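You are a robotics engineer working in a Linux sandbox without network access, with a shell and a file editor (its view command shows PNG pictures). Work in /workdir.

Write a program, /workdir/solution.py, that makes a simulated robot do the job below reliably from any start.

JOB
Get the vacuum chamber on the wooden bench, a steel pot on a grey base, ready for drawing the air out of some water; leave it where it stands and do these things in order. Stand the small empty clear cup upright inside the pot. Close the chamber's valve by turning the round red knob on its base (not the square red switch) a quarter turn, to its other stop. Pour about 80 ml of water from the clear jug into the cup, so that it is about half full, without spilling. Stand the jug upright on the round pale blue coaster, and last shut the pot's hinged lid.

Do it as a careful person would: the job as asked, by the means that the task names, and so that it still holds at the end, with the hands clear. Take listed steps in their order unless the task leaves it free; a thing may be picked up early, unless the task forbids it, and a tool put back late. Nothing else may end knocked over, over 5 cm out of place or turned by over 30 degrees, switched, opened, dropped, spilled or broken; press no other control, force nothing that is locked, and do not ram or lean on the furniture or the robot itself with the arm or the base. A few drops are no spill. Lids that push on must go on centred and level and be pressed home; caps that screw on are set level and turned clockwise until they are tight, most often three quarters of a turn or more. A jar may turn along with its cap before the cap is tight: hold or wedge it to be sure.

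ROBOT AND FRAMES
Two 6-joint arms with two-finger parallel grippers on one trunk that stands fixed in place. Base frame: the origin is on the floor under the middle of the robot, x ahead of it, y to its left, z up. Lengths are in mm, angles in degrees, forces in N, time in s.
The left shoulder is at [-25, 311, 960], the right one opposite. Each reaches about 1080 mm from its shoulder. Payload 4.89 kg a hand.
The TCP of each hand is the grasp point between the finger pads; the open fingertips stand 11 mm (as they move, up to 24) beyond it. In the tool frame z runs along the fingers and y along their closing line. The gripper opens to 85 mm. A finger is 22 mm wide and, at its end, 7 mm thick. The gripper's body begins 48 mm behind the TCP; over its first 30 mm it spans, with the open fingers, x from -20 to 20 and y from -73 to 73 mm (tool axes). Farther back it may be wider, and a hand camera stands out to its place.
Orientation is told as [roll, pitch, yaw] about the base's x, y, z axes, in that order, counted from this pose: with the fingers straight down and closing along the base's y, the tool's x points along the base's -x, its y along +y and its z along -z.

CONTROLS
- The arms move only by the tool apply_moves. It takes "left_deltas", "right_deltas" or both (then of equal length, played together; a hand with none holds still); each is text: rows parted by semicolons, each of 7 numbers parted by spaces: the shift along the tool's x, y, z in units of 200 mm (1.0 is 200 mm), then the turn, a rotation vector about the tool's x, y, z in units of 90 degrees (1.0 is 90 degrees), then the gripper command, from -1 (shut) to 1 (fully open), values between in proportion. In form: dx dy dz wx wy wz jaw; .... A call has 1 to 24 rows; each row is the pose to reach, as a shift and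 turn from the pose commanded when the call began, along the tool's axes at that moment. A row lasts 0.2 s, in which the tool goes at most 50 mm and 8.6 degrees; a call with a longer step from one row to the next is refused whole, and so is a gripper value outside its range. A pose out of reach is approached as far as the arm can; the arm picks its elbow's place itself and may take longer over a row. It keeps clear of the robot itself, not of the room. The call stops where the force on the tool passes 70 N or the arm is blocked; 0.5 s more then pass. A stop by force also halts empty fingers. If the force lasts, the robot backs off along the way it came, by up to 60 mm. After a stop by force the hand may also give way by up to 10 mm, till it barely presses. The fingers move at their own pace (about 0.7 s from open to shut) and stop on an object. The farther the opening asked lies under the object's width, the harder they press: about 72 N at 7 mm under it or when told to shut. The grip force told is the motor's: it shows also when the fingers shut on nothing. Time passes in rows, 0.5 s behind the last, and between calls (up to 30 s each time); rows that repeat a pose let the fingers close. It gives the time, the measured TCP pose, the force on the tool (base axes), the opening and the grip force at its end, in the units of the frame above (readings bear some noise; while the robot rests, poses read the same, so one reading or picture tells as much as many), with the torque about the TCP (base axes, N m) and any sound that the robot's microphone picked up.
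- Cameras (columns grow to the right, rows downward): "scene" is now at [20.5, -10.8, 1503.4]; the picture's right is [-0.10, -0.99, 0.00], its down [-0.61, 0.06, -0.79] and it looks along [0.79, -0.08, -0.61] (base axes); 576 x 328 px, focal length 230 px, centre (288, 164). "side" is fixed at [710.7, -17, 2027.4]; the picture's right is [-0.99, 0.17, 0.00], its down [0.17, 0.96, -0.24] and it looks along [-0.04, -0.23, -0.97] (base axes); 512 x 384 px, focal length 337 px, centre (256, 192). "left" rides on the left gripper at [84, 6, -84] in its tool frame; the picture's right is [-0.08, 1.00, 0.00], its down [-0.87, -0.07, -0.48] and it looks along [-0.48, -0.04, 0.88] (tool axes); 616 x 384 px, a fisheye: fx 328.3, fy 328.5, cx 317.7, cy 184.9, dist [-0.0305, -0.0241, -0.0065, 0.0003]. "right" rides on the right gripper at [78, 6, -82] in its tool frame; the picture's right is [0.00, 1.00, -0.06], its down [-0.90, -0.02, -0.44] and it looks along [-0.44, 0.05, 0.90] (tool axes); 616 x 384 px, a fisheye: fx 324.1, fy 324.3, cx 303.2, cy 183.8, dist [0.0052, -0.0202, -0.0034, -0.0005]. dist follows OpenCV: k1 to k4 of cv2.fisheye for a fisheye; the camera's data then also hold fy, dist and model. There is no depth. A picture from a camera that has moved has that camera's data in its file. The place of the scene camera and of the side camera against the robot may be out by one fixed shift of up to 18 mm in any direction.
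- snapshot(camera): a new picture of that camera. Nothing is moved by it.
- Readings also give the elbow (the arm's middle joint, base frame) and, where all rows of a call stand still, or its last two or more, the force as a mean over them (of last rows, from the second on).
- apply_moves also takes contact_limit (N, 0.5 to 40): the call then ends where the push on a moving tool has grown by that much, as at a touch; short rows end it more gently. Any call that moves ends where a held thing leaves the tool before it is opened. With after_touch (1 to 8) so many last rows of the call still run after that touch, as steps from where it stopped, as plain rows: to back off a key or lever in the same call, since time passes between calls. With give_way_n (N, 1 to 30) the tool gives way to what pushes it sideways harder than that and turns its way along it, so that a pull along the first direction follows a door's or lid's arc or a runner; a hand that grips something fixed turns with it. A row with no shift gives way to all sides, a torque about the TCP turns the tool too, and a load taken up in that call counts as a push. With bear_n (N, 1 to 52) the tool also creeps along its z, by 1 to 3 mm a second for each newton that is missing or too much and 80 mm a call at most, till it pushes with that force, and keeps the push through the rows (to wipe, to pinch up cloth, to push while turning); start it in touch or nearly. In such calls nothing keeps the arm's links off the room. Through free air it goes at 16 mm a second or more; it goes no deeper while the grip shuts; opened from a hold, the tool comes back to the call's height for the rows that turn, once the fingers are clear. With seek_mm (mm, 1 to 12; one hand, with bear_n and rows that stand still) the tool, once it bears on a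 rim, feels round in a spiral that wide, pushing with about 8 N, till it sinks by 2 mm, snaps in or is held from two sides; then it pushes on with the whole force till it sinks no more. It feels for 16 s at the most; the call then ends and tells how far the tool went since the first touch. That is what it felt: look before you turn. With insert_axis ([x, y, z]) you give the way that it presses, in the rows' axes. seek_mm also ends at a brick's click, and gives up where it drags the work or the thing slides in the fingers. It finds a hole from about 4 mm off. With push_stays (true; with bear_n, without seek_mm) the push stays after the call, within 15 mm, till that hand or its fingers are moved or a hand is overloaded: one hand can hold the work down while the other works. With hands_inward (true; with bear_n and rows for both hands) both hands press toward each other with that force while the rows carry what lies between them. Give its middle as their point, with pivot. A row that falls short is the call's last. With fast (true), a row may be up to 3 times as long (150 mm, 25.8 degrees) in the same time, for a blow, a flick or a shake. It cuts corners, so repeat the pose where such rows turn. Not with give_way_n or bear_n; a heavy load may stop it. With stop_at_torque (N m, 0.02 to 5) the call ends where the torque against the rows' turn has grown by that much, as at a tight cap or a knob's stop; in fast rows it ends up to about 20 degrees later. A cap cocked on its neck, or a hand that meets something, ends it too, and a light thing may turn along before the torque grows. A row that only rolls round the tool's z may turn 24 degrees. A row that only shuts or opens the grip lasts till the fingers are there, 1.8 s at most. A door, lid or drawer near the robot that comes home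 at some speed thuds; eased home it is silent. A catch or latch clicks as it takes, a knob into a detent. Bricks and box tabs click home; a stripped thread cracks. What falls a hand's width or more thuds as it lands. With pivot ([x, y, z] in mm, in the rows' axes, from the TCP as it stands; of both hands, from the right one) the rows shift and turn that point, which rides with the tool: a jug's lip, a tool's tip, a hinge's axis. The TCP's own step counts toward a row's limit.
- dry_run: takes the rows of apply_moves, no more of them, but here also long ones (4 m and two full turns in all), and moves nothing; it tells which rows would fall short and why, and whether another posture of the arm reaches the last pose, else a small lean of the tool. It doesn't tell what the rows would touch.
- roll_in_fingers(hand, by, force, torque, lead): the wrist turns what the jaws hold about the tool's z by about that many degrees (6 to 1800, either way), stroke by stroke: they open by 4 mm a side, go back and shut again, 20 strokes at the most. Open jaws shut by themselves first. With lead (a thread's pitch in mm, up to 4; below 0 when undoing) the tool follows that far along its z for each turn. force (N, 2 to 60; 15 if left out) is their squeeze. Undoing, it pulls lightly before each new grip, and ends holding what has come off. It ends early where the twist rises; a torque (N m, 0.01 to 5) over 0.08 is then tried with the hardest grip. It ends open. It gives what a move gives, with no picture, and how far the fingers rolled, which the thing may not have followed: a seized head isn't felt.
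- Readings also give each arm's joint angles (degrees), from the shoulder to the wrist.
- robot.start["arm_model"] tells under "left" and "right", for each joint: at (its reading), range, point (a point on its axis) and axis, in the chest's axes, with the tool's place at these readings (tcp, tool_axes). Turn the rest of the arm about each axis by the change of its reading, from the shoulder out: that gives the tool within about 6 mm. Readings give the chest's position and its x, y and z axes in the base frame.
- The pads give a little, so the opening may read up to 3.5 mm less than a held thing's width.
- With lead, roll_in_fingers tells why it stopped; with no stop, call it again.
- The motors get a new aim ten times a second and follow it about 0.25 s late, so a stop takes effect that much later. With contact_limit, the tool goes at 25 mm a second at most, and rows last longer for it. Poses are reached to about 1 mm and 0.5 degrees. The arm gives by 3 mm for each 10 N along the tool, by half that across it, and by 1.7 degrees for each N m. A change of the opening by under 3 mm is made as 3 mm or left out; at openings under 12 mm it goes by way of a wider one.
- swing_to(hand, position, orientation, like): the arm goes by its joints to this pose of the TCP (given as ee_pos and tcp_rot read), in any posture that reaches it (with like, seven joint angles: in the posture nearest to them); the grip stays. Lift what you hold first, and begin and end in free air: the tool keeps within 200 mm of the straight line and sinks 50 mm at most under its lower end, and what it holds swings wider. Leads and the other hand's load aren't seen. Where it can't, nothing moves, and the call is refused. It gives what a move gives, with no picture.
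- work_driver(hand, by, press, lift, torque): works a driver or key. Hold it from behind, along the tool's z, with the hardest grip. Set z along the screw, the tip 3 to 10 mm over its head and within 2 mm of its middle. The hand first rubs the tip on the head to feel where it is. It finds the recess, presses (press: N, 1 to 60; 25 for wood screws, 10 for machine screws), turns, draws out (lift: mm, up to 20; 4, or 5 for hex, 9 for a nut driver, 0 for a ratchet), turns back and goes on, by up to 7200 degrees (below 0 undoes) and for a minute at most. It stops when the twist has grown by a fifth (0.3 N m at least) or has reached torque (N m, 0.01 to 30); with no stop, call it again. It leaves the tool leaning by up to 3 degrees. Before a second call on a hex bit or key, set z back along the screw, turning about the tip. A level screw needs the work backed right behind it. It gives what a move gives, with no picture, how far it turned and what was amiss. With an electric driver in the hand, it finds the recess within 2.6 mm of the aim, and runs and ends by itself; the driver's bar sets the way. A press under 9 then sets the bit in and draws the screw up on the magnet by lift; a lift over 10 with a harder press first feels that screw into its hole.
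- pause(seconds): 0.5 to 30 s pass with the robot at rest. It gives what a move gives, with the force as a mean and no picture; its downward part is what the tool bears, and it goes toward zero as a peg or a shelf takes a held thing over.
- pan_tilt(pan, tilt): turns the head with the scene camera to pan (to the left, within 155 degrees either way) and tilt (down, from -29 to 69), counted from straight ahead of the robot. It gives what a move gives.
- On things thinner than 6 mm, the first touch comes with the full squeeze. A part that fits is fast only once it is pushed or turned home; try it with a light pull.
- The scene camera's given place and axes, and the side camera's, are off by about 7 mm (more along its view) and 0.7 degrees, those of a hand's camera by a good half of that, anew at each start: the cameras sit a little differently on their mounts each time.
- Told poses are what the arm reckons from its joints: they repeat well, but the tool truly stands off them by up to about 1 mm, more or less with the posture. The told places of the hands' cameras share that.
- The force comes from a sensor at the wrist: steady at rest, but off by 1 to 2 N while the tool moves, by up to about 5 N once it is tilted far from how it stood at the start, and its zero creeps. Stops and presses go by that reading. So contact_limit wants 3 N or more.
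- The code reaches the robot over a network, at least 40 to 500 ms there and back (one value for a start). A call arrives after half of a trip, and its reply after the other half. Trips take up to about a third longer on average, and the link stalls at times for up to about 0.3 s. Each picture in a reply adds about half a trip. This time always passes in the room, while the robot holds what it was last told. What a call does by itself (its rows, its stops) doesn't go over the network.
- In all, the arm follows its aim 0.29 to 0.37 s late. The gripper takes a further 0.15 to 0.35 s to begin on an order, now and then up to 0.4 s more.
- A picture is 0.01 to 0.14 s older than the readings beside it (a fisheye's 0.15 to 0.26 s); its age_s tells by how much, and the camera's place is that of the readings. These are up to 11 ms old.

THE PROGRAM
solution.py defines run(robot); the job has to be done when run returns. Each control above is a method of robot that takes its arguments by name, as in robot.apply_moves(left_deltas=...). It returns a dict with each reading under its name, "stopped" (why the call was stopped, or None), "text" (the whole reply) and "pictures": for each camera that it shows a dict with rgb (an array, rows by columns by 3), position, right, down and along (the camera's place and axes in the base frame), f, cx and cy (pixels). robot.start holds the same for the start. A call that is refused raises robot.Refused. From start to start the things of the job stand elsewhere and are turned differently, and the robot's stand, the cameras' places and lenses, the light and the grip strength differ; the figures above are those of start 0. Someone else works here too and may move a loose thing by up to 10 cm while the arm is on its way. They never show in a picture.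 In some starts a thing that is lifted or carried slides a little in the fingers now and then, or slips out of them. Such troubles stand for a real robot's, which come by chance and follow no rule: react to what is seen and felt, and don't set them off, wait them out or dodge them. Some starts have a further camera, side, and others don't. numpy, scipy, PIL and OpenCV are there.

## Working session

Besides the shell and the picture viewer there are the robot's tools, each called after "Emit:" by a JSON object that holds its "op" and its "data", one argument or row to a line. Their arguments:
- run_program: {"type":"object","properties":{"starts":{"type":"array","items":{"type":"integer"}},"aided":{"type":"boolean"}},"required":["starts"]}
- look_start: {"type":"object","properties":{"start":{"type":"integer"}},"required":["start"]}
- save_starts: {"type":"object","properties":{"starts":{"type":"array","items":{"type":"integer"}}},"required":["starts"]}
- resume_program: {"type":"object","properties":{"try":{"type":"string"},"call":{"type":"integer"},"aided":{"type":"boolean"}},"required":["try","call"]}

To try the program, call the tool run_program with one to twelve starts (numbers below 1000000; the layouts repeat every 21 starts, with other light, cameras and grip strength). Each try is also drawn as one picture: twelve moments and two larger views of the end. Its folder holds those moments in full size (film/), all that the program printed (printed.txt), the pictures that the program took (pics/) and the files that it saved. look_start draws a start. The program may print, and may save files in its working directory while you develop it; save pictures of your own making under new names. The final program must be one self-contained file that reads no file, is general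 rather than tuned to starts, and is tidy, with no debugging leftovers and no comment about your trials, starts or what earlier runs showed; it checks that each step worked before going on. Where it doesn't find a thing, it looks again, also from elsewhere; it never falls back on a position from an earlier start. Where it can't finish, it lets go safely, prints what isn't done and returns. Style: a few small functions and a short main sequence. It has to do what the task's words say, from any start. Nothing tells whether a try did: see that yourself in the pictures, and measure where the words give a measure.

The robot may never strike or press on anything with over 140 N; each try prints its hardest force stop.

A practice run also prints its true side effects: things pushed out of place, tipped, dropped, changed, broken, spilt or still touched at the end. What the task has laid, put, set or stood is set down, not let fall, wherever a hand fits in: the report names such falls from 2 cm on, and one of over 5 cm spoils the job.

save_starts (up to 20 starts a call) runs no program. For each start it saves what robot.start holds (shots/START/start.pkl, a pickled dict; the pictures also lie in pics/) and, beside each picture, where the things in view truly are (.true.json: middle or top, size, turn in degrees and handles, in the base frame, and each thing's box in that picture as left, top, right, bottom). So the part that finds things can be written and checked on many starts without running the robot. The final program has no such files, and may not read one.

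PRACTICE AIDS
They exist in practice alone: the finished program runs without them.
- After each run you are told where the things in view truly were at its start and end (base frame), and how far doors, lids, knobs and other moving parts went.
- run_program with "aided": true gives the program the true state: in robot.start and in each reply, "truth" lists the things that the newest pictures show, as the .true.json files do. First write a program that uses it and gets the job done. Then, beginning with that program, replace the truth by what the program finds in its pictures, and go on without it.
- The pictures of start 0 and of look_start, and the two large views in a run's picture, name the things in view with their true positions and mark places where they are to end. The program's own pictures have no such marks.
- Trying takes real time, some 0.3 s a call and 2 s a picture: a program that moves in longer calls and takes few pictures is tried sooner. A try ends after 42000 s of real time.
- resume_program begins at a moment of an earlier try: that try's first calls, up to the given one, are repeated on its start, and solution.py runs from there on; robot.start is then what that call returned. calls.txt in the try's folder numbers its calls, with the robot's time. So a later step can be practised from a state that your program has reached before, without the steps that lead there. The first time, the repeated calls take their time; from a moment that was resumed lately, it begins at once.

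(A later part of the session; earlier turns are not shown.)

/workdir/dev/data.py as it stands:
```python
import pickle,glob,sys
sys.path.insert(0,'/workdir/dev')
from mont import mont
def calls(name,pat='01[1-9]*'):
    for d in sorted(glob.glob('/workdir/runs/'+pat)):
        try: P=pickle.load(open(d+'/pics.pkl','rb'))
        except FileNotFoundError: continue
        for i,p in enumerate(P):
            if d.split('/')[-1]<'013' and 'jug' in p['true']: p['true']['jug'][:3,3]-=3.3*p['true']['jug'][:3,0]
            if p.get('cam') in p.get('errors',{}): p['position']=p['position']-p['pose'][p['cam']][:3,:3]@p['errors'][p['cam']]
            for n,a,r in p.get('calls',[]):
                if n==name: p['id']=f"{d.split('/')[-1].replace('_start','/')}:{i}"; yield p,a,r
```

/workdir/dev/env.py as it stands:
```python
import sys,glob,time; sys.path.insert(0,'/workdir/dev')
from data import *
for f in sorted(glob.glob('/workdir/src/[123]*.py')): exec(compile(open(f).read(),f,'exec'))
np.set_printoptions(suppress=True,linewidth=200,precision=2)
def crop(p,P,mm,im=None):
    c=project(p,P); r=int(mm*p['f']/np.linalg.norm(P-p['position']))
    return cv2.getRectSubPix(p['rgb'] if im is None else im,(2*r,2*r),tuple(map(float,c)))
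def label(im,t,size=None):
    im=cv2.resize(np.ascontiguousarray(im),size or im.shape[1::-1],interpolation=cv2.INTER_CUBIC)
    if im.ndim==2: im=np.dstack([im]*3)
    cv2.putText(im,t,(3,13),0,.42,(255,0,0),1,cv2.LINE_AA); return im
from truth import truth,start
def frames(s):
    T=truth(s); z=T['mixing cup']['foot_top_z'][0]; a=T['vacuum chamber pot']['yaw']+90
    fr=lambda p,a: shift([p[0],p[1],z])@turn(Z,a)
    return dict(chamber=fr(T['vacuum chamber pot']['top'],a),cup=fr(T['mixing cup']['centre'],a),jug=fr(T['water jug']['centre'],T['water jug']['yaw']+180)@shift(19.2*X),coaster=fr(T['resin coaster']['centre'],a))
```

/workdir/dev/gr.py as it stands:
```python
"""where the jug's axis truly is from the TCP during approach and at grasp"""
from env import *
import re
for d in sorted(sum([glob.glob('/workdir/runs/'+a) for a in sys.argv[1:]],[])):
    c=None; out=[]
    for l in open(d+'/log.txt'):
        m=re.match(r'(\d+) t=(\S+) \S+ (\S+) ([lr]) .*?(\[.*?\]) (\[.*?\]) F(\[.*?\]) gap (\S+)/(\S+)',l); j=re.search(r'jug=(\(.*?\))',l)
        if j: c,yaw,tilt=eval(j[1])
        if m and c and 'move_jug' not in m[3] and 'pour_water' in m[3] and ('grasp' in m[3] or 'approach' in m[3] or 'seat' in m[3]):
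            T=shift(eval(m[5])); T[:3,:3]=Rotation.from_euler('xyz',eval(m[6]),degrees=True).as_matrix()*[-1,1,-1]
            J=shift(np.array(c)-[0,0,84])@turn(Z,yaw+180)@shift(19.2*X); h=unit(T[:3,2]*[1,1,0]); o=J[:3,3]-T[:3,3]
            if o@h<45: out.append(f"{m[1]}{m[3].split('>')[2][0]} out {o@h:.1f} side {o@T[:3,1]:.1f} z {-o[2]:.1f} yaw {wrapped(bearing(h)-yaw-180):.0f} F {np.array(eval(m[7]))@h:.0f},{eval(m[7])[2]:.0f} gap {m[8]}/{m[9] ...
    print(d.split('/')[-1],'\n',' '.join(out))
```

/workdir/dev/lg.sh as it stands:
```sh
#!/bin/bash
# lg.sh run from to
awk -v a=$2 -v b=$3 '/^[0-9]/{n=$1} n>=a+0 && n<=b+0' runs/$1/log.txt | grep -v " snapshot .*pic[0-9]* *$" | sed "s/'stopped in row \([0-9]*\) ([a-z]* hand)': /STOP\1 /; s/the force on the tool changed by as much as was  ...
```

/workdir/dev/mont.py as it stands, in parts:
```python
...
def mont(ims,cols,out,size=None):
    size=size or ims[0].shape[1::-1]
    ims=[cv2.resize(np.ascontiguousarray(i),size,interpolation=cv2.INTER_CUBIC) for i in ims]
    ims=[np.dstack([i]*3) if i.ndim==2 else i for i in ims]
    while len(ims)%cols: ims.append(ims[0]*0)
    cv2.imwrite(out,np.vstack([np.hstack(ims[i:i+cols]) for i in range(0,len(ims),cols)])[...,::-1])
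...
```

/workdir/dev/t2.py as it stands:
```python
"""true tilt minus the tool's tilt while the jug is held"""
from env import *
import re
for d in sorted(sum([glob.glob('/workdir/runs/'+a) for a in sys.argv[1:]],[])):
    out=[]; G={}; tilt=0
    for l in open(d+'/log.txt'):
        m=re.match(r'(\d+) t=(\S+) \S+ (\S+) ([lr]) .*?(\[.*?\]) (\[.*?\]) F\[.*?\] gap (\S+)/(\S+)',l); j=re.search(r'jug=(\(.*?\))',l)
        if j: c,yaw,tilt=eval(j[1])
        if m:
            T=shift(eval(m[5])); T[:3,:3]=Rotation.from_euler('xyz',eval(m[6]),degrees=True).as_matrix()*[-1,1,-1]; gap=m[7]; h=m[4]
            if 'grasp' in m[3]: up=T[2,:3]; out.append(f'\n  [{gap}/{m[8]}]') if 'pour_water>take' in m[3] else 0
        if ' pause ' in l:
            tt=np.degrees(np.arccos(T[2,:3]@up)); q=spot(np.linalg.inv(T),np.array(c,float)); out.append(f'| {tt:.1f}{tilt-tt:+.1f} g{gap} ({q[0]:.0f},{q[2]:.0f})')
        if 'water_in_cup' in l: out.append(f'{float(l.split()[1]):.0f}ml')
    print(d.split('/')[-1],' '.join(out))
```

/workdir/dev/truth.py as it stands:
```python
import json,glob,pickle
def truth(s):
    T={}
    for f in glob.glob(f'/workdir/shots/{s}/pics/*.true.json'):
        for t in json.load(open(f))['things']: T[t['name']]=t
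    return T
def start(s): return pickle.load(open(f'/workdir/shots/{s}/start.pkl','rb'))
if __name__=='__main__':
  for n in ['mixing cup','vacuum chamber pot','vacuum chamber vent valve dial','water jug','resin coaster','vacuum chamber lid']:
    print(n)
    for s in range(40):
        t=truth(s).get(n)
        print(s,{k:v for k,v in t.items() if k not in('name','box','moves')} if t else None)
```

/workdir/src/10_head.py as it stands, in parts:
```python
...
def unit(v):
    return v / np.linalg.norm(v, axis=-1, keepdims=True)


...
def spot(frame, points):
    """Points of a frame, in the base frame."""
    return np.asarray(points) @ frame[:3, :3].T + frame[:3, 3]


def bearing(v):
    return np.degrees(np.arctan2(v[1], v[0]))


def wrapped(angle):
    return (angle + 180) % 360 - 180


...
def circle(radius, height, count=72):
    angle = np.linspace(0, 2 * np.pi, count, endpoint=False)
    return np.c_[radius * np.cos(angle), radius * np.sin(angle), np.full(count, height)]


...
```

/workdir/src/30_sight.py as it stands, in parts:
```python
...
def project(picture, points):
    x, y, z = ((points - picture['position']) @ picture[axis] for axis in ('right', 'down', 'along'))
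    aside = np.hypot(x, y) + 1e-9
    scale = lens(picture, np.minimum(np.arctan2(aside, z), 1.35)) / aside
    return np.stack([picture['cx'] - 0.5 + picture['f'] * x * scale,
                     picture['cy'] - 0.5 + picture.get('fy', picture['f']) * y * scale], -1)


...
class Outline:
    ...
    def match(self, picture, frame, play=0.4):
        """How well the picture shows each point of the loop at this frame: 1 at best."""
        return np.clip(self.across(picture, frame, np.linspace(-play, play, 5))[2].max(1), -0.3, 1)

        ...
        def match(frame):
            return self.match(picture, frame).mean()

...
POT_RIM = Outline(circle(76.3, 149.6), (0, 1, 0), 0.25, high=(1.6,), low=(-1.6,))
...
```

Emit:
{"op": "run_program", "data": {
  "starts": [14,19,20,35,36,38,39,48],
  "aided": true
}}

```text
start 14: the program ran to its end; ended at 543 s after 201 calls; force stops 0; side effects: none; picture: runs/022_start14/film.png
truly, at the start (base frame, mm): mixing cup middle [488.0, -430.0, 831.0], turned 15.0 degrees; vacuum chamber pot top [373.0, 2.0, 851.0], turned -88.0 degrees; vacuum chamber vent valve dial middle [255.0, -70.0, 820.0], turned to 90.0 degrees (shut 0.0, open 90.0); water jug middle [385.0, 422.0, 879.0], turned 93.0 degrees; resin coaster middle [256.0, 233.0, 799.0], turned -178.0 degrees; vacuum chamber lid middle [472.0, 5.0, 1044.0], turned to 95.0 degrees (shut 0.0, open 95.0); switch opener lever middle [541.0, 388.0, 1011.0], turned to 60.0 degrees (shut 60.0, open 0.0)
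truly, at the end (base frame, mm): mixing cup middle [372.0, 1.0, 887.0], turned 19.0 degrees; vacuum chamber pot top [373.0, 2.0, 851.0], turned -88.0 degrees; vacuum chamber vent valve dial middle [255.0, -70.0, 820.0], turned to 0.0 degrees (shut 0.0, open 90.0); water jug middle [244.0, 219.0, 887.0], turned -129.0 degrees; resin coaster middle [256.0, 233.0, 799.0], turned -178.0 degrees; vacuum chamber lid middle [371.0, 2.0, 954.0], turned to -0.0 degrees (shut 0.0, open 95.0); switch opener lever middle [541.0, 388.0, 1011.0], turned to 60.0 degrees (shut 60.0, open 0.0)
truly, parts that move: vacuum chamber vent valve dial turns from 0 (shut) to 90 (open) degrees: 90 at the start, 0 to 90 on the way, 0 at the end; vacuum chamber lid turns from 0 (shut) to 95 (open) degrees: 95 at the start, -0 to 95 on the way, -0 at the end; switch opener lever turns from 60 (shut) to 0 (open) degrees: 60 at the start, 60 to 60 on the way, 60 at the end; vacuum chamber pump switch turns from 0 (shut) to 44 (open) degrees: -0 at the start, -0 to -0 on the way, -0 at the end; switch force tester probe slides from 0 (shut) to 46 (open) mm: 0 at the start, 0 to 0 on the way, 0 at the end; test keyboard control key slides from 0 (shut) to 4 (open) mm: -0 at the start, -0 to -0 on the way, -0 at the end; test keyboard system key slides from 0 (shut) to 4 (open) mm: -0 at the start, -0 to -0 on the way, -0 at the end; test keyboard shift key slides from 0 (shut) to 4 (open) mm: -0 at the start, -0 to -0 on the way, -0 at the end
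All done.
camera errors [[-0.3, 1.0, 5.1], [-0.7, -3.6, 4.0]]

start 19: the program ran to its end; ended at 428 s after 149 calls; force stops 0; side effects: none; picture: runs/022_start19/film.png
truly, at the start (base frame, mm): mixing cup middle [811.0, -302.0, 843.0], turned -173.0 degrees; vacuum chamber pot top [792.0, -19.0, 864.0], turned -88.0 degrees; vacuum chamber vent valve dial middle [674.0, -91.0, 833.0], turned to 90.0 degrees (shut 0.0, open 90.0); water jug middle [799.0, 395.0, 892.0], turned 97.0 degrees; resin coaster middle [678.0, 213.0, 812.0], turned -148.0 degrees; vacuum chamber lid middle [884.0, -15.0, 1057.0], turned to 90.7 degrees (shut 0.0, open 95.0)
truly, at the end (base frame, mm): mixing cup middle [793.0, -19.0, 899.0], turned -173.0 degrees; vacuum chamber pot top [791.0, -19.0, 864.0], turned -87.0 degrees; vacuum chamber vent valve dial middle [675.0, -93.0, 833.0], turned to 0.0 degrees (shut 0.0, open 90.0); water jug middle [676.0, 233.0, 900.0], turned 101.0 degrees; resin coaster middle [678.0, 213.0, 812.0], turned -148.0 degrees; vacuum chamber lid middle [789.0, -19.0, 966.0], turned to -0.0 degrees (shut 0.0, open 95.0)
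truly, parts that move: vacuum chamber vent valve dial turns from 0 (shut) to 90 (open) degrees: 90 at the start, -0 to 90 on the way, 0 at the end; vacuum chamber lid turns from 0 (shut) to 95 (open) degrees: 90.7 at the start, -0 to 90.7 on the way, -0 at the end; vacuum chamber pump switch turns from 0 (shut) to 44 (open) degrees: -0 at the start, -0 to -0 on the way, -0 at the end; switch opener lever turns from 60 (shut) to 0 (open) degrees: 60 at the start, 60 to 60 on the way, 60 at the end; test keyboard control key slides from 0 (shut) to 4 (open) mm: -0 at the start, -0 to -0 on the way, -0 at the end; test keyboard system key slides from 0 (shut) to 4 (open) mm: -0 at the start, -0 to -0 on the way, -0 at the end; test keyboard shift key slides from 0 (shut) to 4 (open) mm: -0 at the start, -0 to -0 on the way, -0 at the end; test keyboard alt key slides from 0 (shut) to 4 (open) mm: -0 at the start, -0 to -0 on the way, -0 at the end
shut_lid: the lid is not felt lying on the rim
shut_lid: the lid is not felt lying on the rim
Not done: shut lid
camera errors [[1.4, 5.9, 1.1], [-3.5, -1.9, 1.1]]

start 20: the program ran to its end; ended at 370 s after 139 calls; force stops 0; side effects: none; picture: runs/022_start20/film.png
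truly, at the start (base frame, mm): mixing cup middle [526.0, -296.0, 841.0], turned -43.0 degrees; vacuum chamber pot top [541.0, 17.0, 862.0], turned -90.0 degrees; vacuum chamber vent valve dial middle [421.0, -51.0, 831.0], turned to 90.0 degrees (shut 0.0, open 90.0); water jug middle [486.0, 478.0, 890.0], turned 135.0 degrees; resin coaster middle [434.0, 196.0, 810.0], turned -109.0 degrees; vacuum chamber lid middle [640.0, 17.0, 1055.0], turned to 95.0 degrees (shut 0.0, open 95.0); switch opener lever middle [686.0, 405.0, 1022.0], turned to 60.0 degrees (shut 60.0, open 0.0)
truly, at the end (base frame, mm): mixing cup middle [539.0, 18.0, 897.0], turned -44.0 degrees; vacuum chamber pot top [541.0, 18.0, 862.0], turned -91.0 degrees; vacuum chamber vent valve dial middle [420.0, -48.0, 831.0], turned to 0.0 degrees (shut 0.0, open 90.0); water jug middle [452.0, 186.0, 898.0], turned -14.0 degrees; resin coaster middle [434.0, 197.0, 810.0], turned -109.0 degrees; vacuum chamber lid middle [539.0, 18.0, 964.0], turned to -0.0 degrees (shut 0.0, open 95.0)
truly, parts that move: vacuum chamber vent valve dial turns from 0 (shut) to 90 (open) degrees: 90 at the start, -0 to 90 on the way, 0 at the end; vacuum chamber lid turns from 0 (shut) to 95 (open) degrees: 95 at the start, -0 to 95 on the way, -0 at the end; switch opener lever turns from 60 (shut) to 0 (open) degrees: 60 at the start, 60 to 60 on the way, 60 at the end; vacuum chamber pump switch turns from 0 (shut) to 44 (open) degrees: -0 at the start, -0 to -0 on the way, -0 at the end; test keyboard shift key slides from 0 (shut) to 4 (open) mm: -0 at the start, -0 to -0 on the way, -0 at the end; test keyboard caps key slides from 0 (shut) to 4 (open) mm: -0 at the start, -0 to -0 on the way,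 -0 at the end; test keyboard tab key slides from 0 (shut) to 4 (open) mm: -0 at the start, -0 to -0 on the way, -0 at the end; test keyboard space key slides from 0 (shut) to 4 (open) mm: -0 at the start, -0 to -0 on the way, -0 at the end
All done.
camera errors [[1.0, -3.2, -4.1], [-10.4, 4.2, 14.9]]

start 35: the program ran to its end; ended at 509 s after 184 calls; force stops 0; side effects: none; picture: runs/022_start35/film.png
truly, at the start (base frame, mm): mixing cup middle [488.0, -430.0, 831.0], turned 15.0 degrees; vacuum chamber pot top [373.0, 2.0, 851.0], turned -88.0 degrees; vacuum chamber vent valve dial middle [255.0, -70.0, 820.0], turned to 90.0 degrees (shut 0.0, open 90.0); water jug middle [385.0, 422.0, 879.0], turned 93.0 degrees; resin coaster middle [256.0, 233.0, 799.0], turned -178.0 degrees; vacuum chamber lid middle [472.0, 5.0, 1044.0], turned to 95.0 degrees (shut 0.0, open 95.0); switch opener lever middle [541.0, 388.0, 1011.0], turned to 60.0 degrees (shut 60.0, open 0.0); vacuum chamber middle [365.0, 1.0, 873.0], turned -88.0 degrees
truly, at the end (base frame, mm): mixing cup middle [372.0, 1.0, 887.0], turned 16.0 degrees; vacuum chamber pot top [373.0, 2.0, 851.0], turned -88.0 degrees; vacuum chamber vent valve dial middle [255.0, -70.0, 820.0], turned to 0.0 degrees (shut 0.0, open 90.0); water jug middle [246.0, 217.0, 887.0], turned -119.0 degrees; resin coaster middle [256.0, 233.0, 799.0], turned -178.0 degrees; vacuum chamber lid middle [371.0, 2.0, 954.0], turned to -0.0 degrees (shut 0.0, open 95.0); switch opener lever middle [541.0, 388.0, 1011.0], turned to 60.0 degrees (shut 60.0, open 0.0)
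truly, parts that move: vacuum chamber vent valve dial turns from 0 (shut) to 90 (open) degrees: 90 at the start, -0 to 90 on the way, 0 at the end; vacuum chamber lid turns from 0 (shut) to 95 (open) degrees: 95 at the start, -0 to 95 on the way, -0 at the end; switch opener lever turns from 60 (shut) to 0 (open) degrees: 60 at the start, 60 to 60 on the way, 60 at the end; vacuum chamber pump switch turns from 0 (shut) to 44 (open) degrees: -0 at the start, -0 to -0 on the way, -0 at the end; switch force tester probe slides from 0 (shut) to 46 (open) mm: 0 at the start, 0 to 0 on the way, 0 at the end; printed case brass insert slides from 0 (shut) to 4 (open) mm: 0 at the start, 0 to 0 on the way, 0 at the end; test keyboard control key slides from 0 (shut) to 4 (open) mm: -0 at the start, -0 to -0 on the way, -0 at the end; test keyboard system key slides from 0 (shut) to 4 (open) mm: -0 at the start, -0 to -0 on the way, -0 at the end
All done.
camera errors [[1.0, 4.6, -0.2], [-3.9, -3.9, 3.7]]

start 36: the program ran to its end; ended at 429 s after 157 calls; force stops 0; side effects: none; picture: runs/022_start36/film.png
truly, at the start (base frame, mm): mixing cup middle [694.0, 196.0, 843.0], turned 115.0 degrees; vacuum chamber pot top [503.0, 424.0, 864.0], turned -51.0 degrees; vacuum chamber vent valve dial middle [453.0, 296.0, 833.0], turned to 90.0 degrees (shut 0.0, open 90.0); water jug middle [149.0, 742.0, 892.0], turned 8.0 degrees; resin coaster middle [333.0, 551.0, 812.0], turned -107.0 degrees; vacuum chamber lid middle [579.0, 487.0, 1057.0], turned to 95.0 degrees (shut 0.0, open 95.0)
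truly, at the end (base frame, mm): mixing cup middle [500.0, 424.0, 899.0], turned 160.0 degrees; vacuum chamber pot top [503.0, 424.0, 864.0], turned -51.0 degrees; vacuum chamber vent valve dial middle [453.0, 296.0, 833.0], turned to 0.0 degrees (shut 0.0, open 90.0); water jug middle [316.0, 541.0, 900.0], turned -150.0 degrees; resin coaster middle [333.0, 551.0, 812.0], turned -107.0 degrees; vacuum chamber lid middle [501.0, 423.0, 966.0], turned to -0.0 degrees (shut 0.0, open 95.0)
truly, parts that move: vacuum chamber vent valve dial turns from 0 (shut) to 90 (open) degrees: 90 at the start, -0 to 90 on the way, 0 at the end; vacuum chamber lid turns from 0 (shut) to 95 (open) degrees: 95 at the start, -0 to 95 on the way, -0 at the end; vacuum chamber pump switch turns from 0 (shut) to 44 (open) degrees: -0 at the start, -0 to -0 on the way, -0 at the end; hot-swap board test button slides from 0 (shut) to 2 (open) mm: -0 at the start, -0 to -0 on the way, -0 at the end; test keyboard control key slides from 0 (shut) to 4 (open) mm: -0 at the start, -0 to -0 on the way, -0 at the end; test keyboard system key slides from 0 (shut) to 4 (open) mm: -0 at the start, -0 to -0 on the way, -0 at the end; switch opener lever turns from 60 (shut) to 0 (open) degrees: 60 at the start, 60 to 60 on the way, 60 at the end; test keyboard shift key slides from 0 (shut) to 4 (open) mm: -0 at the start, -0 to -0 on the way, -0 at the end
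All done.
camera errors [[1.0, 2.1, 3.6], [5.1, 0.7, 1.9]]

start 38: the program ran to its end; ended at 431 s after 154 calls; force stops 0; side effects: none; picture: runs/022_start38/film.png
truly, at the start (base frame, mm): mixing cup middle [296.0, -387.0, 826.0], turned -27.0 degrees; vacuum chamber pot top [384.0, 30.0, 847.0], turned -88.0 degrees; vacuum chamber vent valve dial middle [266.0, -43.0, 816.0], turned to 90.0 degrees (shut 0.0, open 90.0); water jug middle [306.0, 488.0, 875.0], turned 88.0 degrees; resin coaster middle [277.0, 240.0, 795.0], turned -153.0 degrees; vacuum chamber lid middle [483.0, 34.0, 1040.0], turned to 95.0 degrees (shut 0.0, open 95.0)
truly, at the end (base frame, mm): mixing cup middle [383.0, 30.0, 882.0], turned -28.0 degrees; vacuum chamber pot top [383.0, 31.0, 847.0], turned -88.0 degrees; vacuum chamber vent valve dial middle [266.0, -41.0, 816.0], turned to 0.0 degrees (shut 0.0, open 90.0); water jug middle [260.0, 248.0, 883.0], turned 161.0 degrees; resin coaster middle [277.0, 240.0, 795.0], turned -153.0 degrees; vacuum chamber lid middle [381.0, 31.0, 949.0], turned to -0.0 degrees (shut 0.0, open 95.0); switch opener lever middle [563.0, 388.0, 1007.0], turned to 60.0 degrees (shut 60.0, open 0.0)
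truly, parts that move: vacuum chamber vent valve dial turns from 0 (shut) to 90 (open) degrees: 90 at the start, -0 to 90 on the way, 0 at the end; vacuum chamber lid turns from 0 (shut) to 95 (open) degrees: 95 at the start, -0 to 95 on the way, -0 at the end; vacuum chamber pump switch turns from 0 (shut) to 44 (open) degrees: -0 at the start, -0 to -0 on the way, -0 at the end; switch opener lever turns from 60 (shut) to 0 (open) degrees: 60 at the start, 60 to 60 on the way, 60 at the end; vacuum chamber gauge needle turns from 0 (shut) to 245 (open) degrees: -0 at the start, -0 to -0 on the way, -0 at the end; test keyboard control key slides from 0 (shut) to 4 (open) mm: -0 at the start, -0 to -0 on the way, -0 at the end; test keyboard system key slides from 0 (shut) to 4 (open) mm: -0 at the start, -0 to -0 on the way, -0 at the end; test keyboard shift key slides from 0 (shut) to 4 (open) mm: -0 at the start, -0 to -0 on the way, -0 at the end
All done.
camera errors [[0.6, 0.9, 4.7], [-5.7, -2.9, -8.4]]

start 39: the program ran to its end; ended at 428 s after 137 calls; force stops 0; side effects: none; picture: runs/022_start39/film.png
truly, at the start (base frame, mm): mixing cup middle [639.0, -362.0, 842.0], turned 1.0 degrees; vacuum chamber pot top [762.0, 59.0, 862.0], turned -91.0 degrees; vacuum chamber vent valve dial middle [641.0, -6.0, 831.0], turned to 90.0 degrees (shut 0.0, open 90.0); water jug middle [687.0, 431.0, 890.0], turned -125.0 degrees; resin coaster middle [658.0, 225.0, 810.0], turned 101.0 degrees; vacuum chamber lid middle [852.0, 57.0, 1056.0], turned to 89.0 degrees (shut 0.0, open 95.0)
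truly, at the end (base frame, mm): mixing cup middle [770.0, 62.0, 898.0], turned 3.0 degrees; vacuum chamber pot top [762.0, 61.0, 862.0], turned -92.0 degrees; vacuum chamber vent valve dial middle [640.0, -4.0, 831.0], turned to 0.0 degrees (shut 0.0, open 90.0); water jug middle [650.0, 210.0, 898.0], turned -118.0 degrees; resin coaster middle [658.0, 225.0, 810.0], turned 101.0 degrees; vacuum chamber lid middle [759.0, 61.0, 965.0], turned to -0.0 degrees (shut 0.0, open 95.0)
truly, parts that move: vacuum chamber vent valve dial turns from 0 (shut) to 90 (open) degrees: 90 at the start, -0 to 90 on the way, 0 at the end; vacuum chamber lid turns from 0 (shut) to 95 (open) degrees: 89 at the start, -0 to 89 on the way, -0 at the end; vacuum chamber pump switch turns from 0 (shut) to 44 (open) degrees: -0 at the start, -0 to -0 on the way, -0 at the end; switch opener lever turns from 60 (shut) to 0 (open) degrees: 60 at the start, 60 to 60 on the way, 60 at the end; test keyboard control key slides from 0 (shut) to 4 (open) mm: -0 at the start, -0 to -0 on the way, -0 at the end; test keyboard system key slides from 0 (shut) to 4 (open) mm: -0 at the start, -0 to -0 on the way, -0 at the end; test keyboard shift key slides from 0 (shut) to 4 (open) mm: -0 at the start, -0 to -0 on the way, -0 at the end; test keyboard alt key slides from 0 (shut) to 4 (open) mm: -0 at the start, -0 to -0 on the way, -0 at the end
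All done.
camera errors [[0.2, 3.6, -1.4], [0.3, -1.6, 5.1]]

start 48: the program ran to its end; ended at 519 s after 161 calls; force stops 0; side effects: none; picture: runs/022_start48/film.png
truly, at the start (base frame, mm): mixing cup middle [908.0, 124.0, 834.0], turned -21.0 degrees; vacuum chamber pot top [719.0, 419.0, 855.0], turned -38.0 degrees; vacuum chamber vent valve dial middle [698.0, 283.0, 824.0], turned to 90.0 degrees (shut 0.0, open 90.0); water jug middle [442.0, 591.0, 883.0], turned 128.0 degrees; resin coaster middle [524.0, 449.0, 803.0], turned -53.0 degrees; vacuum chamber lid middle [781.0, 497.0, 1048.0], turned to 95.0 degrees (shut 0.0, open 95.0)
truly, at the end (base frame, mm): mixing cup middle [726.0, 420.0, 890.0], turned 24.0 degrees; vacuum chamber pot top [719.0, 419.0, 855.0], turned -38.0 degrees; vacuum chamber vent valve dial middle [698.0, 283.0, 824.0], turned to 0.0 degrees (shut 0.0, open 90.0); water jug middle [506.0, 439.0, 891.0], turned -151.0 degrees; resin coaster middle [524.0, 449.0, 803.0], turned -53.0 degrees; vacuum chamber lid middle [718.0, 417.0, 957.0], turned to -0.0 degrees (shut 0.0, open 95.0)
truly, parts that move: vacuum chamber vent valve dial turns from 0 (shut) to 90 (open) degrees: 90 at the start, -0 to 90 on the way, 0 at the end; vacuum chamber lid turns from 0 (shut) to 95 (open) degrees: 95 at the start, -0 to 95 on the way, -0 at the end; vacuum chamber pump switch turns from 0 (shut) to 44 (open) degrees: -0 at the start, -0 to -0 on the way, -0 at the end; vacuum chamber gauge needle turns from 0 (shut) to 245 (open) degrees: -0 at the start, -0 to -0 on the way, -0 at the end; switch opener lever turns from 60 (shut) to 0 (open) degrees: 60 at the start, 60 to 60 on the way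, 60 at the end; test keyboard control key slides from 0 (shut) to 4 (open) mm: -0 at the start, -0 to -0 on the way, -0 at the end; test keyboard system key slides from 0 (shut) to 4 (open) mm: -0 at the start, -0 to -0 on the way, -0 at the end; printed case brass insert slides from 0 (shut) to 4 (open) mm: 0 at the start, 0 to 0 on the way, 0 at the end
All done.
camera errors [[-2.6, 0.8, -3.0], [-0.8, -2.7, 8.6]]
```

```bash
cd /workdir/dev && python3 t2.py '022*' && python3 gr.py '022*' | grep -o -E "^022.*|[0-9]+g out.*" | tr '\n' ' '; echo; cd ..; dev/lg.sh 022_start19 1 400 200 400 | grep -E "shut_lid" | grep -v travel | tail -14; for r in runs/022*; do echo $r $(grep shut_lid $r/log.txt | tail -1 | cut -c1-150); done
```

```text
022_start14 
  [82.3/32.9] | 63.6+1.4 g82.3 (37,16) 0ml | 66.5+1.5 g81.7 (38,15) 69ml | 67.3+1.7 g81.7 (38,16) 84ml
022_start19 
  [82.8/80.4] | 63.9+0.1 g82.8 (34,12) 0ml | 66.2-0.2 g82.8 (34,12) 34ml | 68.9+0.1 g82.8 (34,12) 80ml
022_start20 
  [82.1/96.7] | 64.0+1.0 g82.1 (36,19) 0ml | 66.2+0.8 g82.1 (37,19) 58ml | 67.6+1.4 g82.1 (36,19) 86ml
022_start35 
  [82.4/57.5] | 63.8+1.2 g82.4 (35,15) 0ml | 66.8+1.2 g81.5 (37,14) 70ml | 66.6+2.4 g81.5 (37,14) 84ml
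022_start36 
  [82.2/38.6] | 63.8+1.2 g82.2 (35,12) 0ml | 66.3+0.7 g82.2 (36,13) 53ml | 67.9+1.1 g82.2 (36,12) 83ml
022_start38 
  [82.3/70.8] | 64.0+1.0 g82.3 (36,13) 0ml | 66.3+0.7 g82.3 (36,13) 57ml | 67.4+1.6 g82.3 (36,13) 80ml
022_start39 
  [82.5/90.5] | 63.9+1.1 g82.0 (37,12) 24ml | 66.2+0.8 g81.6 (37,12) 57ml | 67.7+1.3 g81.6 (37,12) 80ml
022_start48 
  [82.8/30.0] | 63.4+0.6 g82.8 (35,13) 0ml | 66.6+0.4 g82.8 (35,14) 48ml | 68.2-0.2 g82.8 (35,14) 81ml
022_start14  106g out 1.4 side -1.3 z 123.1 yaw -92 F 1,1 gap 82.3/32.9 022_start19  89g out -0.3 side -0.2 z 120.1 yaw 91 F -2,2 gap 82.8/80.4 022_start20  83g out 4.7 side 1.8 z 123.5 yaw 94 F 2,-4 gap 82.1/96.7 022_start35  106g out 0.8 side -0.9 z 122.4 yaw -92 F -3,4 gap 82.4/57.5 022_start36  109g out 0.4 side -0.7 z 122.3 yaw -91 F 0,-1 gap 82.2/38.6 022_start38  107g out -0.8 side 0.7 z 122.2 yaw 91 F 0,-2 gap 82.3/70.8 022_start39  87g out 0.6 side -1.1 z 123.1 yaw -91 F -0,-1 gap 82.5/90.5 022_start48  110g out 0.8 side 0.1 z 121.6 yaw -91 F -6,-2 gap 82.8/30.0 
130 t=368.7 shut_lid r {cl6} [926,-12,1141] [-0,-45,3] F[-2,1,3] gap 13.5/0.0 
131 t=373.5 shut_lid r [748,-21,1092] [0,-45,2] F[-1,1,4] gap 13.5/0.1 lid=37.5
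132 t=378.2 shut_lid r [733,-22,1052] [0,-44,2] F[-3,1,3] gap 13.5/0.0 lid=9.8
133 t=381.2 shut_lid r {cl8} [724,-23,1027] [0,-44,2] F[-2,2,5] gap 14.1/0.0 lid=0.3
134 t=382.6 shut_lid r {cl8} [724,-23,1026] [-0,-45,3] F[-2,1,4] gap 13.5/0.0 {STOP4 'touch} lid=-0.0
135 t=384.7 shut_lid r {cl20} [723,-22,1025] [0,-45,3] F[-3,2,4] gap 13.5/0.1 {STOP7 'touch} 
136 t=387.2 shut_lid r {cl40} [716,-23,1017] [0,-45,2] F[-5,2,26] gap 14.1/0.1 
141 t=402.7 shut_lid r {cl6} [927,-12,1142] [0,-45,2] F[-2,2,3] gap 13.5/0.0 
142 t=407.5 shut_lid r [748,-22,1092] [-0,-44,3] F[-2,1,4] gap 13.5/0.1 
143 t=412.2 shut_lid r [733,-22,1052] [0,-45,2] F[-3,2,4] gap 13.5/0.1 
144 t=415.2 shut_lid r {cl8} [725,-23,1027] [0,-45,2] F[-3,1,3] gap 13.5/0.0 
145 t=417.0 shut_lid r {cl8} [721,-22,1022] [0,-45,2] F[-5,1,4] gap 13.5/0.1 {STOP6 'touch} 
146 t=419.2 shut_lid r {cl20} [718,-23,1020] [0,-45,2] F[-10,0,6] gap 13.5/0.2 {STOP8 'touch} 
147 t=421.4 shut_lid r {cl40} [718,-23,1020] [-0,-46,3] F[-6,2,31] gap 14.1/1.4 
runs/022_start14 199 t=537.4 (6s) shut_lid l {'contact_limit': 8} [307.4, -1.0, 1013.5] [-0.1, -25.3, 1.9] F[-2.6, -0.9, 1.2] gap 13.6/0.1 {'stopped in row 9 (left han
runs/022_start19 147 t=421.4 (6s) shut_lid r {'contact_limit': 40} [718.2, -23.1, 1020.1] [-0.3, -46.0, 3.3] F[-6.6, 2.6, 31.9] gap 14.1/1.4
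runs/022_start20 137 t=365.0 (8s) shut_lid r {'contact_limit': 8} [472.4, 18.4, 1022.1] [0.1, -25.7, -1.4] F[0.2, -0.2, 0.1] gap 14.4/0.3 {'heard': 'thud', 'stopped in
runs/022_start35 182 t=503.7 (6s) shut_lid r {'contact_limit': 8} [305.2, 0.1, 1011.6] [0.5, -25.3, 1.6] F[-2.0, 1.5, 2.3] gap 14.0/0.6 {'stopped in row 9 (right hand)
runs/022_start36 155 t=424.4 (6s) shut_lid l {'contact_limit': 8} [451.6, 382.7, 1026.0] [0.1, -24.7, 39.5] F[-0.9, 0.1, 0.2] gap 14.3/0.4 {'stopped in row 9 (left han
runs/022_start38 152 t=425.0 (6s) shut_lid r {'contact_limit': 8} [318.5, 28.5, 1009.9] [0.1, -25.6, 1.9] F[0.1, -0.1, 1.6] gap 14.0/0.1 {'heard': 'thud', 'stopped in
runs/022_start39 135 t=420.7 (7s) shut_lid l {'contact_limit': 8} [690.0, 60.9, 1020.7] [0.0, -35.5, -1.9] F[-0.8, 0.6, 0.5] gap 13.6/0.1 {'stopped in row 10 (left han
runs/022_start48 159 t=513.3 (6s) shut_lid l {'contact_limit': 8} [679.4, 367.5, 1017.2] [0.2, -25.3, 51.0] F[-2.0, -3.2, 2.9] gap 13.5/0.1 {'heard': 'thud', 'stopped
```

```bash
cd /workdir; cat dev/mk2.txt dev/mk3.txt | wc -l; cat dev/mk2.txt dev/mk3.txt | grep -E "Not done|FAILED|Error|\(-|\([0-9]," | cut -c1-260; pgrep -f mock.py
```

```text
102
35 t 433 cpu 63 (6, '14 take') cup@[   7. -408.] late 0.5 (4.5/10) no way_from_pot<pour_water => l- h 20 turned 99 moved 0 peek 67
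38 t 358 cpu 46 (0, '12 clear_hands') cup@[ -99. -328.] late 0 (6.3/1) => l+ h -20 turned 110 moved 0 peek 69
54 t 331 cpu 18 (7, '2 take') jug@[-106.  474.] late 0.5 (3.1/15) => r+ h -90 turned 0 moved 0 peek 66
107 t 385 cpu 29 (4, '6 travel') pot@[581. -92.]/2 late 0.5 (2.8/21) => l- h 30 turned -29 moved 0 peek 70
115 t 376 cpu 32 (-5, '12 travel') pot@[385.   7.]/7 late 0 (5.1/4) => l+ h -30 turned 119 moved 112 peek 65
116 t 231 cpu 23 (30, '6 look') pot@[564. 108.]/9 cup@[-120. -290.] NONE pour_water: no way to pour from the jug Not done: pour water, stand jug, shut lid
124 t 232 cpu 23 (42, '6 look') pot@[631. 119.]/5 coaster@[-67. 231.] NONE pour_water: no way to pour from the jug Not done: pour water, stand jug, shut lid
126 t 380 cpu 28 (9, '12 look') pot@[772. 367.]/60 late 0.5 (3.3/10) => l- h 60 turned 50 moved 0 peek 70
129 t 350 cpu 22 (5, '2 take') pot@[798. 169.]/46 late 0 (2.3/9) => r- h 80 turned 0 moved 0 peek 74
135 t 86 cpu 8 (55, '10 look') pot@[782. 197.]/51 no plan_cup<<lambda> stand_cup: no way to bring the cup into the pot Not done: stand cup, close valve, pour water, stand jug, shut lid
138 t 86 cpu 8 (38, '9 look') pot@[842. 156.]/50 no plan_cup<<lambda> stand_cup: no way to bring the cup into the pot Not done: stand cup, close valve, pour water, stand jug, shut lid
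141 t 89 cpu 9 (37, '6 look') pot@[850.  89.]/38 no plan_cup<<lambda> stand_cup: no way to bring the cup into the pot Not done: stand cup, close valve, pour water, stand jug, shut lid
143 t 179 cpu 69 (24, '6 look') pot@[484.  17.]/8 pour_water: no way to move the jug Not done: pour water, stand jug, shut lid
148 t 324 cpu 26 (5, '6 travel') pot@[590. -63.]/1 jug@[-37. 281.] late 0 (2.2/18) => l- h 70 turned 0 moved 0 peek 70
150 t 78 cpu 7 (53, '10 look') pot@[771. 453.]/49 no views<measure_chamber no plan_cup<<lambda> stand_cup: no way to bring the cup into the pot Not done: stand cup, close valve, pour water, stand jug, shut lid
155 t 75 cpu 8 (42, '10 look') pot@[759. 402.]/54 no plan_cup<<lambda> stand_cup: no way to bring the cup into the pot Not done: stand cup, close valve, pour water, stand jug, shut lid
```

```bash
cd /workdir/dev && cat > c1.py <<'EOF'
from env import *
import collections
D=collections.defaultdict(list)
for pat in sys.argv[1:]:
  for p,a,r in calls('find_rim',pat): D[p['id'].split(':')[0]].append((p,a,r))
for k,L in D.items():
    rows, seen = [np.c_[np.zeros((6, 3)), np.eye(6) / 8]], [np.zeros(6)]
    for p,a,r in L:
        if r is not None: rows.append(np.hstack([np.eye(3)] + [p['pose'][p['cam']][:3, :3] * (p['cam']==w) for w in ('left','right')])); seen.append((r-p['true']['chamber'])[:3,3])
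    A,b=np.vstack(rows),np.concatenate(seen); x=np.linalg.lstsq(A,b,rcond=None)[0]
    print(k,''.join(p['cam'][0] if r is not None else '-' for p,a,r in L),'mid',x[:3].round(1),'errs',x[3:].round(),'res',np.linalg.norm((A@x-b)[6:].reshape(-1,3),axis=1).round(1),'sd',np.sqrt(np.diag(np.linalg.inv(A.T@A)))[:3].round(1))
EOF
python3 c1.py '019*' '02*'; cd ..; for r in 20 38 48 14; do grep shut_lid runs/022_start$r/log.txt | tail -4 | grep -o -E "lid=.*|thud" | tr '\n' ' '; echo; done
```

```text
019/0 lllrrr mid [ 0.1  0.1 -0.1] errs [-4. -3.  8. -1. -1.  1.] res [0.9 0.6 0.6 0.6 1.8 2.2] sd [0.8 0.5 1.5]
019/11 lllrrr mid [ 0.9 -0.4  0.4] errs [ 0.  2.  2. -0. -1.  4.] res [0.6 0.5 0.7 2.2 2.  4.1] sd [0.8 0.5 1.4]
019/14 lllrrr mid [ 0.2 -0.5  1.8] errs [-0.  1.  6. -0. -2.  3.] res [0.7 0.9 0.8 1.4 2.  3.2] sd [0.6 0.5 1.1]
019/16 lllrrr mid [-0.7 -0.1  0. ] errs [-7.  1.  4.  1. -0. -0.] res [0.5 0.1 0.4 0.8 0.8 0.5] sd [0.7 0.5 1.4]
019/17 lllrrr mid [-0.4  0.4 -0.5] errs [-1. -1.  3.  0. -0. -4.] res [0.2 0.4 0.3 1.8 2.1 3.9] sd [0.6 0.5 1.1]
019/18 lllrrr mid [-1.6  0.5  2.1] errs [ 1. -3.  0. -3.  1. -1.] res [0.7 0.7 1.3 2.1 2.6 4. ] sd [0.9 0.5 1.7]
019/29 lllrrr mid [0.7 0.  1.1] errs [-1.  1. -4. -1. -2.  5.] res [0.6 1.  0.6 2.6 2.1 4.4] sd [0.6 0.5 1.2]
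019/3 lllrrr mid [0.1 0.1 0.7] errs [-5.  1. 11.  1. -2. -1.] res [1.  1.  1.1 0.9 1.1 1.8] sd [0.7 0.5 1.3]
020/0 lllrrr mid [ 0.1  0.1 -0.4] errs [-5. -4.  8. -0. -2.  1.] res [1.2 1.1 0.6 0.9 2.2 1.9] sd [0.8 0.5 1.5]
020/14 lllrrr mid [ 0.4 -0.4  1.7] errs [-0.  1.  6. -0. -2.  3.] res [0.8 0.7 0.7 1.1 2.3 3.2] sd [0.6 0.5 1.1]
020/16 lllrrr mid [-0.5 -0.1 -0.3] errs [-7.  1.  4.  1. -0. -0.] res [0.3 0.3 0.4 0.7 0.7 0.3] sd [0.7 0.5 1.4]
020/17 lllrrr mid [-0.4  0.5 -0.8] errs [-1. -1.  3.  1. -0. -4.] res [0.1 0.3 0.4 2.  2.1 4. ] sd [0.6 0.5 1.2]
020/18 lllrrr mid [-1.5  0.4  1.6] errs [ 1. -3. -0. -3.  1. -2.] res [0.8 0.3 1.1 2.8 2.6 4.7] sd [0.9 0.5 1.7]
020/29 lllrrr mid [1.  0.2 1.4] errs [-1.  1. -4. -1. -2.  5.] res [0.5 0.9 0.4 2.  2.9 4.7] sd [0.6 0.5 1.2]
022/14 lllrrr mid [ 0.2 -0.6  1.8] errs [-0.  1.  6. -0. -2.  4.] res [0.5 0.7 0.7 1.4 2.1 3.3] sd [0.6 0.5 1.1]
022/19 lllrrr mid [ 1.1  0.4 -3. ] errs [ 1.  6.  3. -2. -2.  3.] res [0.6 1.  1.1 0.5 1.4 1.6] sd [0.8 0.5 1.6]
022/20 lllrrr mid [-4.3  0.9  4.9] errs [-0. -3. -0. -8.  2. 13.] res [ 1.1  1.7  2.5  7.   5.5 11.5] sd [0.7 0.5 1.4]
022/35 lllrrr mid [-1.   0.6  1.9] errs [ 1.  4.  2. -2. -3.  4.] res [0.6 0.8 0.3 2.4 2.1 3.5] sd [0.6 0.5 1.1]
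022/36 lllrrr mid [ 1.   0.6 -2.3] errs [ 2.  2.  0.  3.  1. -1.] res [0.4 0.5 0.5 1.1 1.8 1.8] sd [0.6 0.6 1.3]
022/38 lllrrr mid [-1.9  1.9  3.4] errs [-1.  1.  9. -4. -3. -2.] res [0.8 0.6 0.7 2.8 3.9 5.3] sd [0.6 0.5 1.2]
022/39 lllrrr mid [-0.  -0.5  0.8] errs [ 1.  4. -2.  0. -1.  3.] res [0.7 0.5 0.6 2.1 1.4 3.4] sd [0.9 0.5 1.7]
022/48 lllrrr mid [ 1.4  0.  -1. ] errs [-2.  1. -3. -1. -2.  6.] res [0.3 0.4 0.5 2.7 3.7 6.1] sd [0.8 0.7 1.3]
lid=41.1 lid=11.8 lid=5.7 thud lid=-0.0 
lid=40.6 lid=10.7 lid=4.0 thud lid=-0.0 
lid=40.7 lid=11.1 lid=4.7 thud lid=-0.0 
lid=40.8 lid=11.2 lid=4.4 lid=-0.0 
```

```bash
cd /workdir/dev && cat > c2.py <<'EOF'
from env import *
ims=[]
for pat in sys.argv[1:]:
  for p,a,r in calls('find_rim',pat):
    T=p['true']['chamber']; e=(r-T)[:3,3]; v=spot(T,150*Z)-p['position']; A=np.array([p['right'],p['down'],p['along']])
    print(p['id'],p['cam'],'view',(A@v).round(),'slant',round(np.degrees(np.arccos(-unit(v)[2]))),'from',round(wrapped(bearing(v)-bearing(T[:,0]))),'err cam',(A@e).round(1),'base',e.round(1),round(POT_RIM.match(p,r).mean(),2))
    im=cv2.resize(p['rgb'],None,fx=3,fy=3,interpolation=cv2.INTER_CUBIC)
    for q in project(p,spot(r,POT_RIM.points))[::2]: cv2.circle(im,tuple(np.rint((q+.5)*3-.5).astype(int)),1,(255,0,0),-1)
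    c=(project(p,spot(T,150*Z))*3).astype(int); ims.append(label(cv2.getRectSubPix(im,(760,760),tuple(map(float,c))),p['id'],(520,520)))
mont(ims[:6],3,'/workdir/pics/w.png')
EOF
python3 c2.py 022_start20 022_start38 022_start48 022_start19
```

```text
022/20:1 left view [ 21.  -2. 207.] slant 25 from -23 err cam [-3.2 -0.3 -6.1] base [-0.9 -0.8  6.9] 1.0
022/20:2 left view [ 10.  -3. 228.] slant 36 from -8 err cam [-4.8  0.3 -7.1] base [-4.6 -3.9  6.1] 0.98
022/20:3 left view [  6.  -6. 227.] slant 30 from -53 err cam [-3.   1.5 -5.1] base [-4.6  2.1  3.5] 1.0
022/20:4 right view [ -4. -20. 221.] slant 27 from 56 err cam [ 3.8  3.8 17.1] base [ -2.2   8.  -15.9] 0.98
022/20:5 right view [-11. -11. 202.] slant 37 from 60 err cam [ 4.2  4.  16.3] base [ 2.6 14.2 -9.6] 0.86
022/20:6 right view [-10.  -2. 207.] slant 32 from 9 err cam [-0.3 -0.  -2.3] base [-1.5 -0.3  1.7] 0.36
022/38:1 left view [  2. -48. 217.] slant 27 from -45 err cam [ 2.  -3.4  4.1] base [-1.4 -1.6 -5.3] 0.93
022/38:2 left view [ -4. -27. 210.] slant 37 from -21 err cam [ 1.4 -3.4  3.5] base [ 0.5  1.3 -4.9] 1.0
022/38:3 left view [ -3. -27. 211.] slant 31 from -67 err cam [-0.3 -2.   4. ] base [ 1.8 -0.8 -4.1] 0.98
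022/38:4 right view [ 11. -11. 218.] slant 29 from 66 err cam [-4.6  8.3 -4.9] base [-5.4  5.   7.7] 1.0
022/38:5 right view [  4. -20. 226.] slant 34 from 51 err cam [-4.4  7.9 -5. ] base [4.6 0.6 9.2] 0.9
022/38:6 right view [  2. -18. 227.] slant 28 from 26 err cam [ 0.1 -0.3  0.2] base [-0.1  0.3 -0.2] 0.24
022/48:1 left view [ 24. -27. 208.] slant 25 from -41 err cam [ 0.3  3.3 -0.2] base [-0.5  3.2  0.8] 0.99
022/48:2 left view [  7. -23. 216.] slant 35 from -23 err cam [ 0.3  3.5 -0.6] base [1.8 1.5 2.8] 0.97
022/48:3 left view [  6. -19. 218.] slant 29 from -66 err cam [ 1.3  3.4 -0.1] base [ 1.2 -3.1  1.5] 0.96
022/48:4 right view [ -7.  -7. 221.] slant 42 from 17 err cam [-2.5 -3.1  9.2] base [ 5.5  6.1 -5.7] 0.99
022/48:5 right view [ -9. -14. 256.] slant 51 from 0 err cam [-3.5 -3.8 10. ] base [ 6.1  2.8 -9. ] 1.0
022/48:6 right view [ -8. -13. 206.] slant 42 from 0 err cam [-0.5  0.5  1.2] base [ 0.7 -0.  -1.1] 0.39
022/19:1 left view [ 16. -26. 204.] slant 28 from -22 err cam [ 7.3 -2.2  5.7] base [-2.9  1.1 -9. ] 1.0
022/19:2 left view [ 12. -13. 211.] slant 38 from -18 err cam [ 6.8 -3.8  4.3] base [ 1.7  6.2 -6.2] 1.0
022/19:3 left view [ 15. -13. 212.] slant 31 from -48 err cam [ 5.1 -2.9  5.8] base [ 7.2 -1.5 -3.6] 1.0
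022/19:4 right view [ 15. -12. 216.] slant 28 from 44 err cam [-0.9 -0.2  7. ] base [ 3.4  3.  -5.5] 0.96
022/19:5 right view [  9. -15. 213.] slant 36 from 58 err cam [-3.2 -0.1  7.3] base [ 5.3  2.2 -5.6] 0.88
022/19:6 right view [  1. -13. 214.] slant 29 from -4 err cam [-1.  -0.2  5.4] base [ 1.7 -0.5 -5.2] 0.61
```

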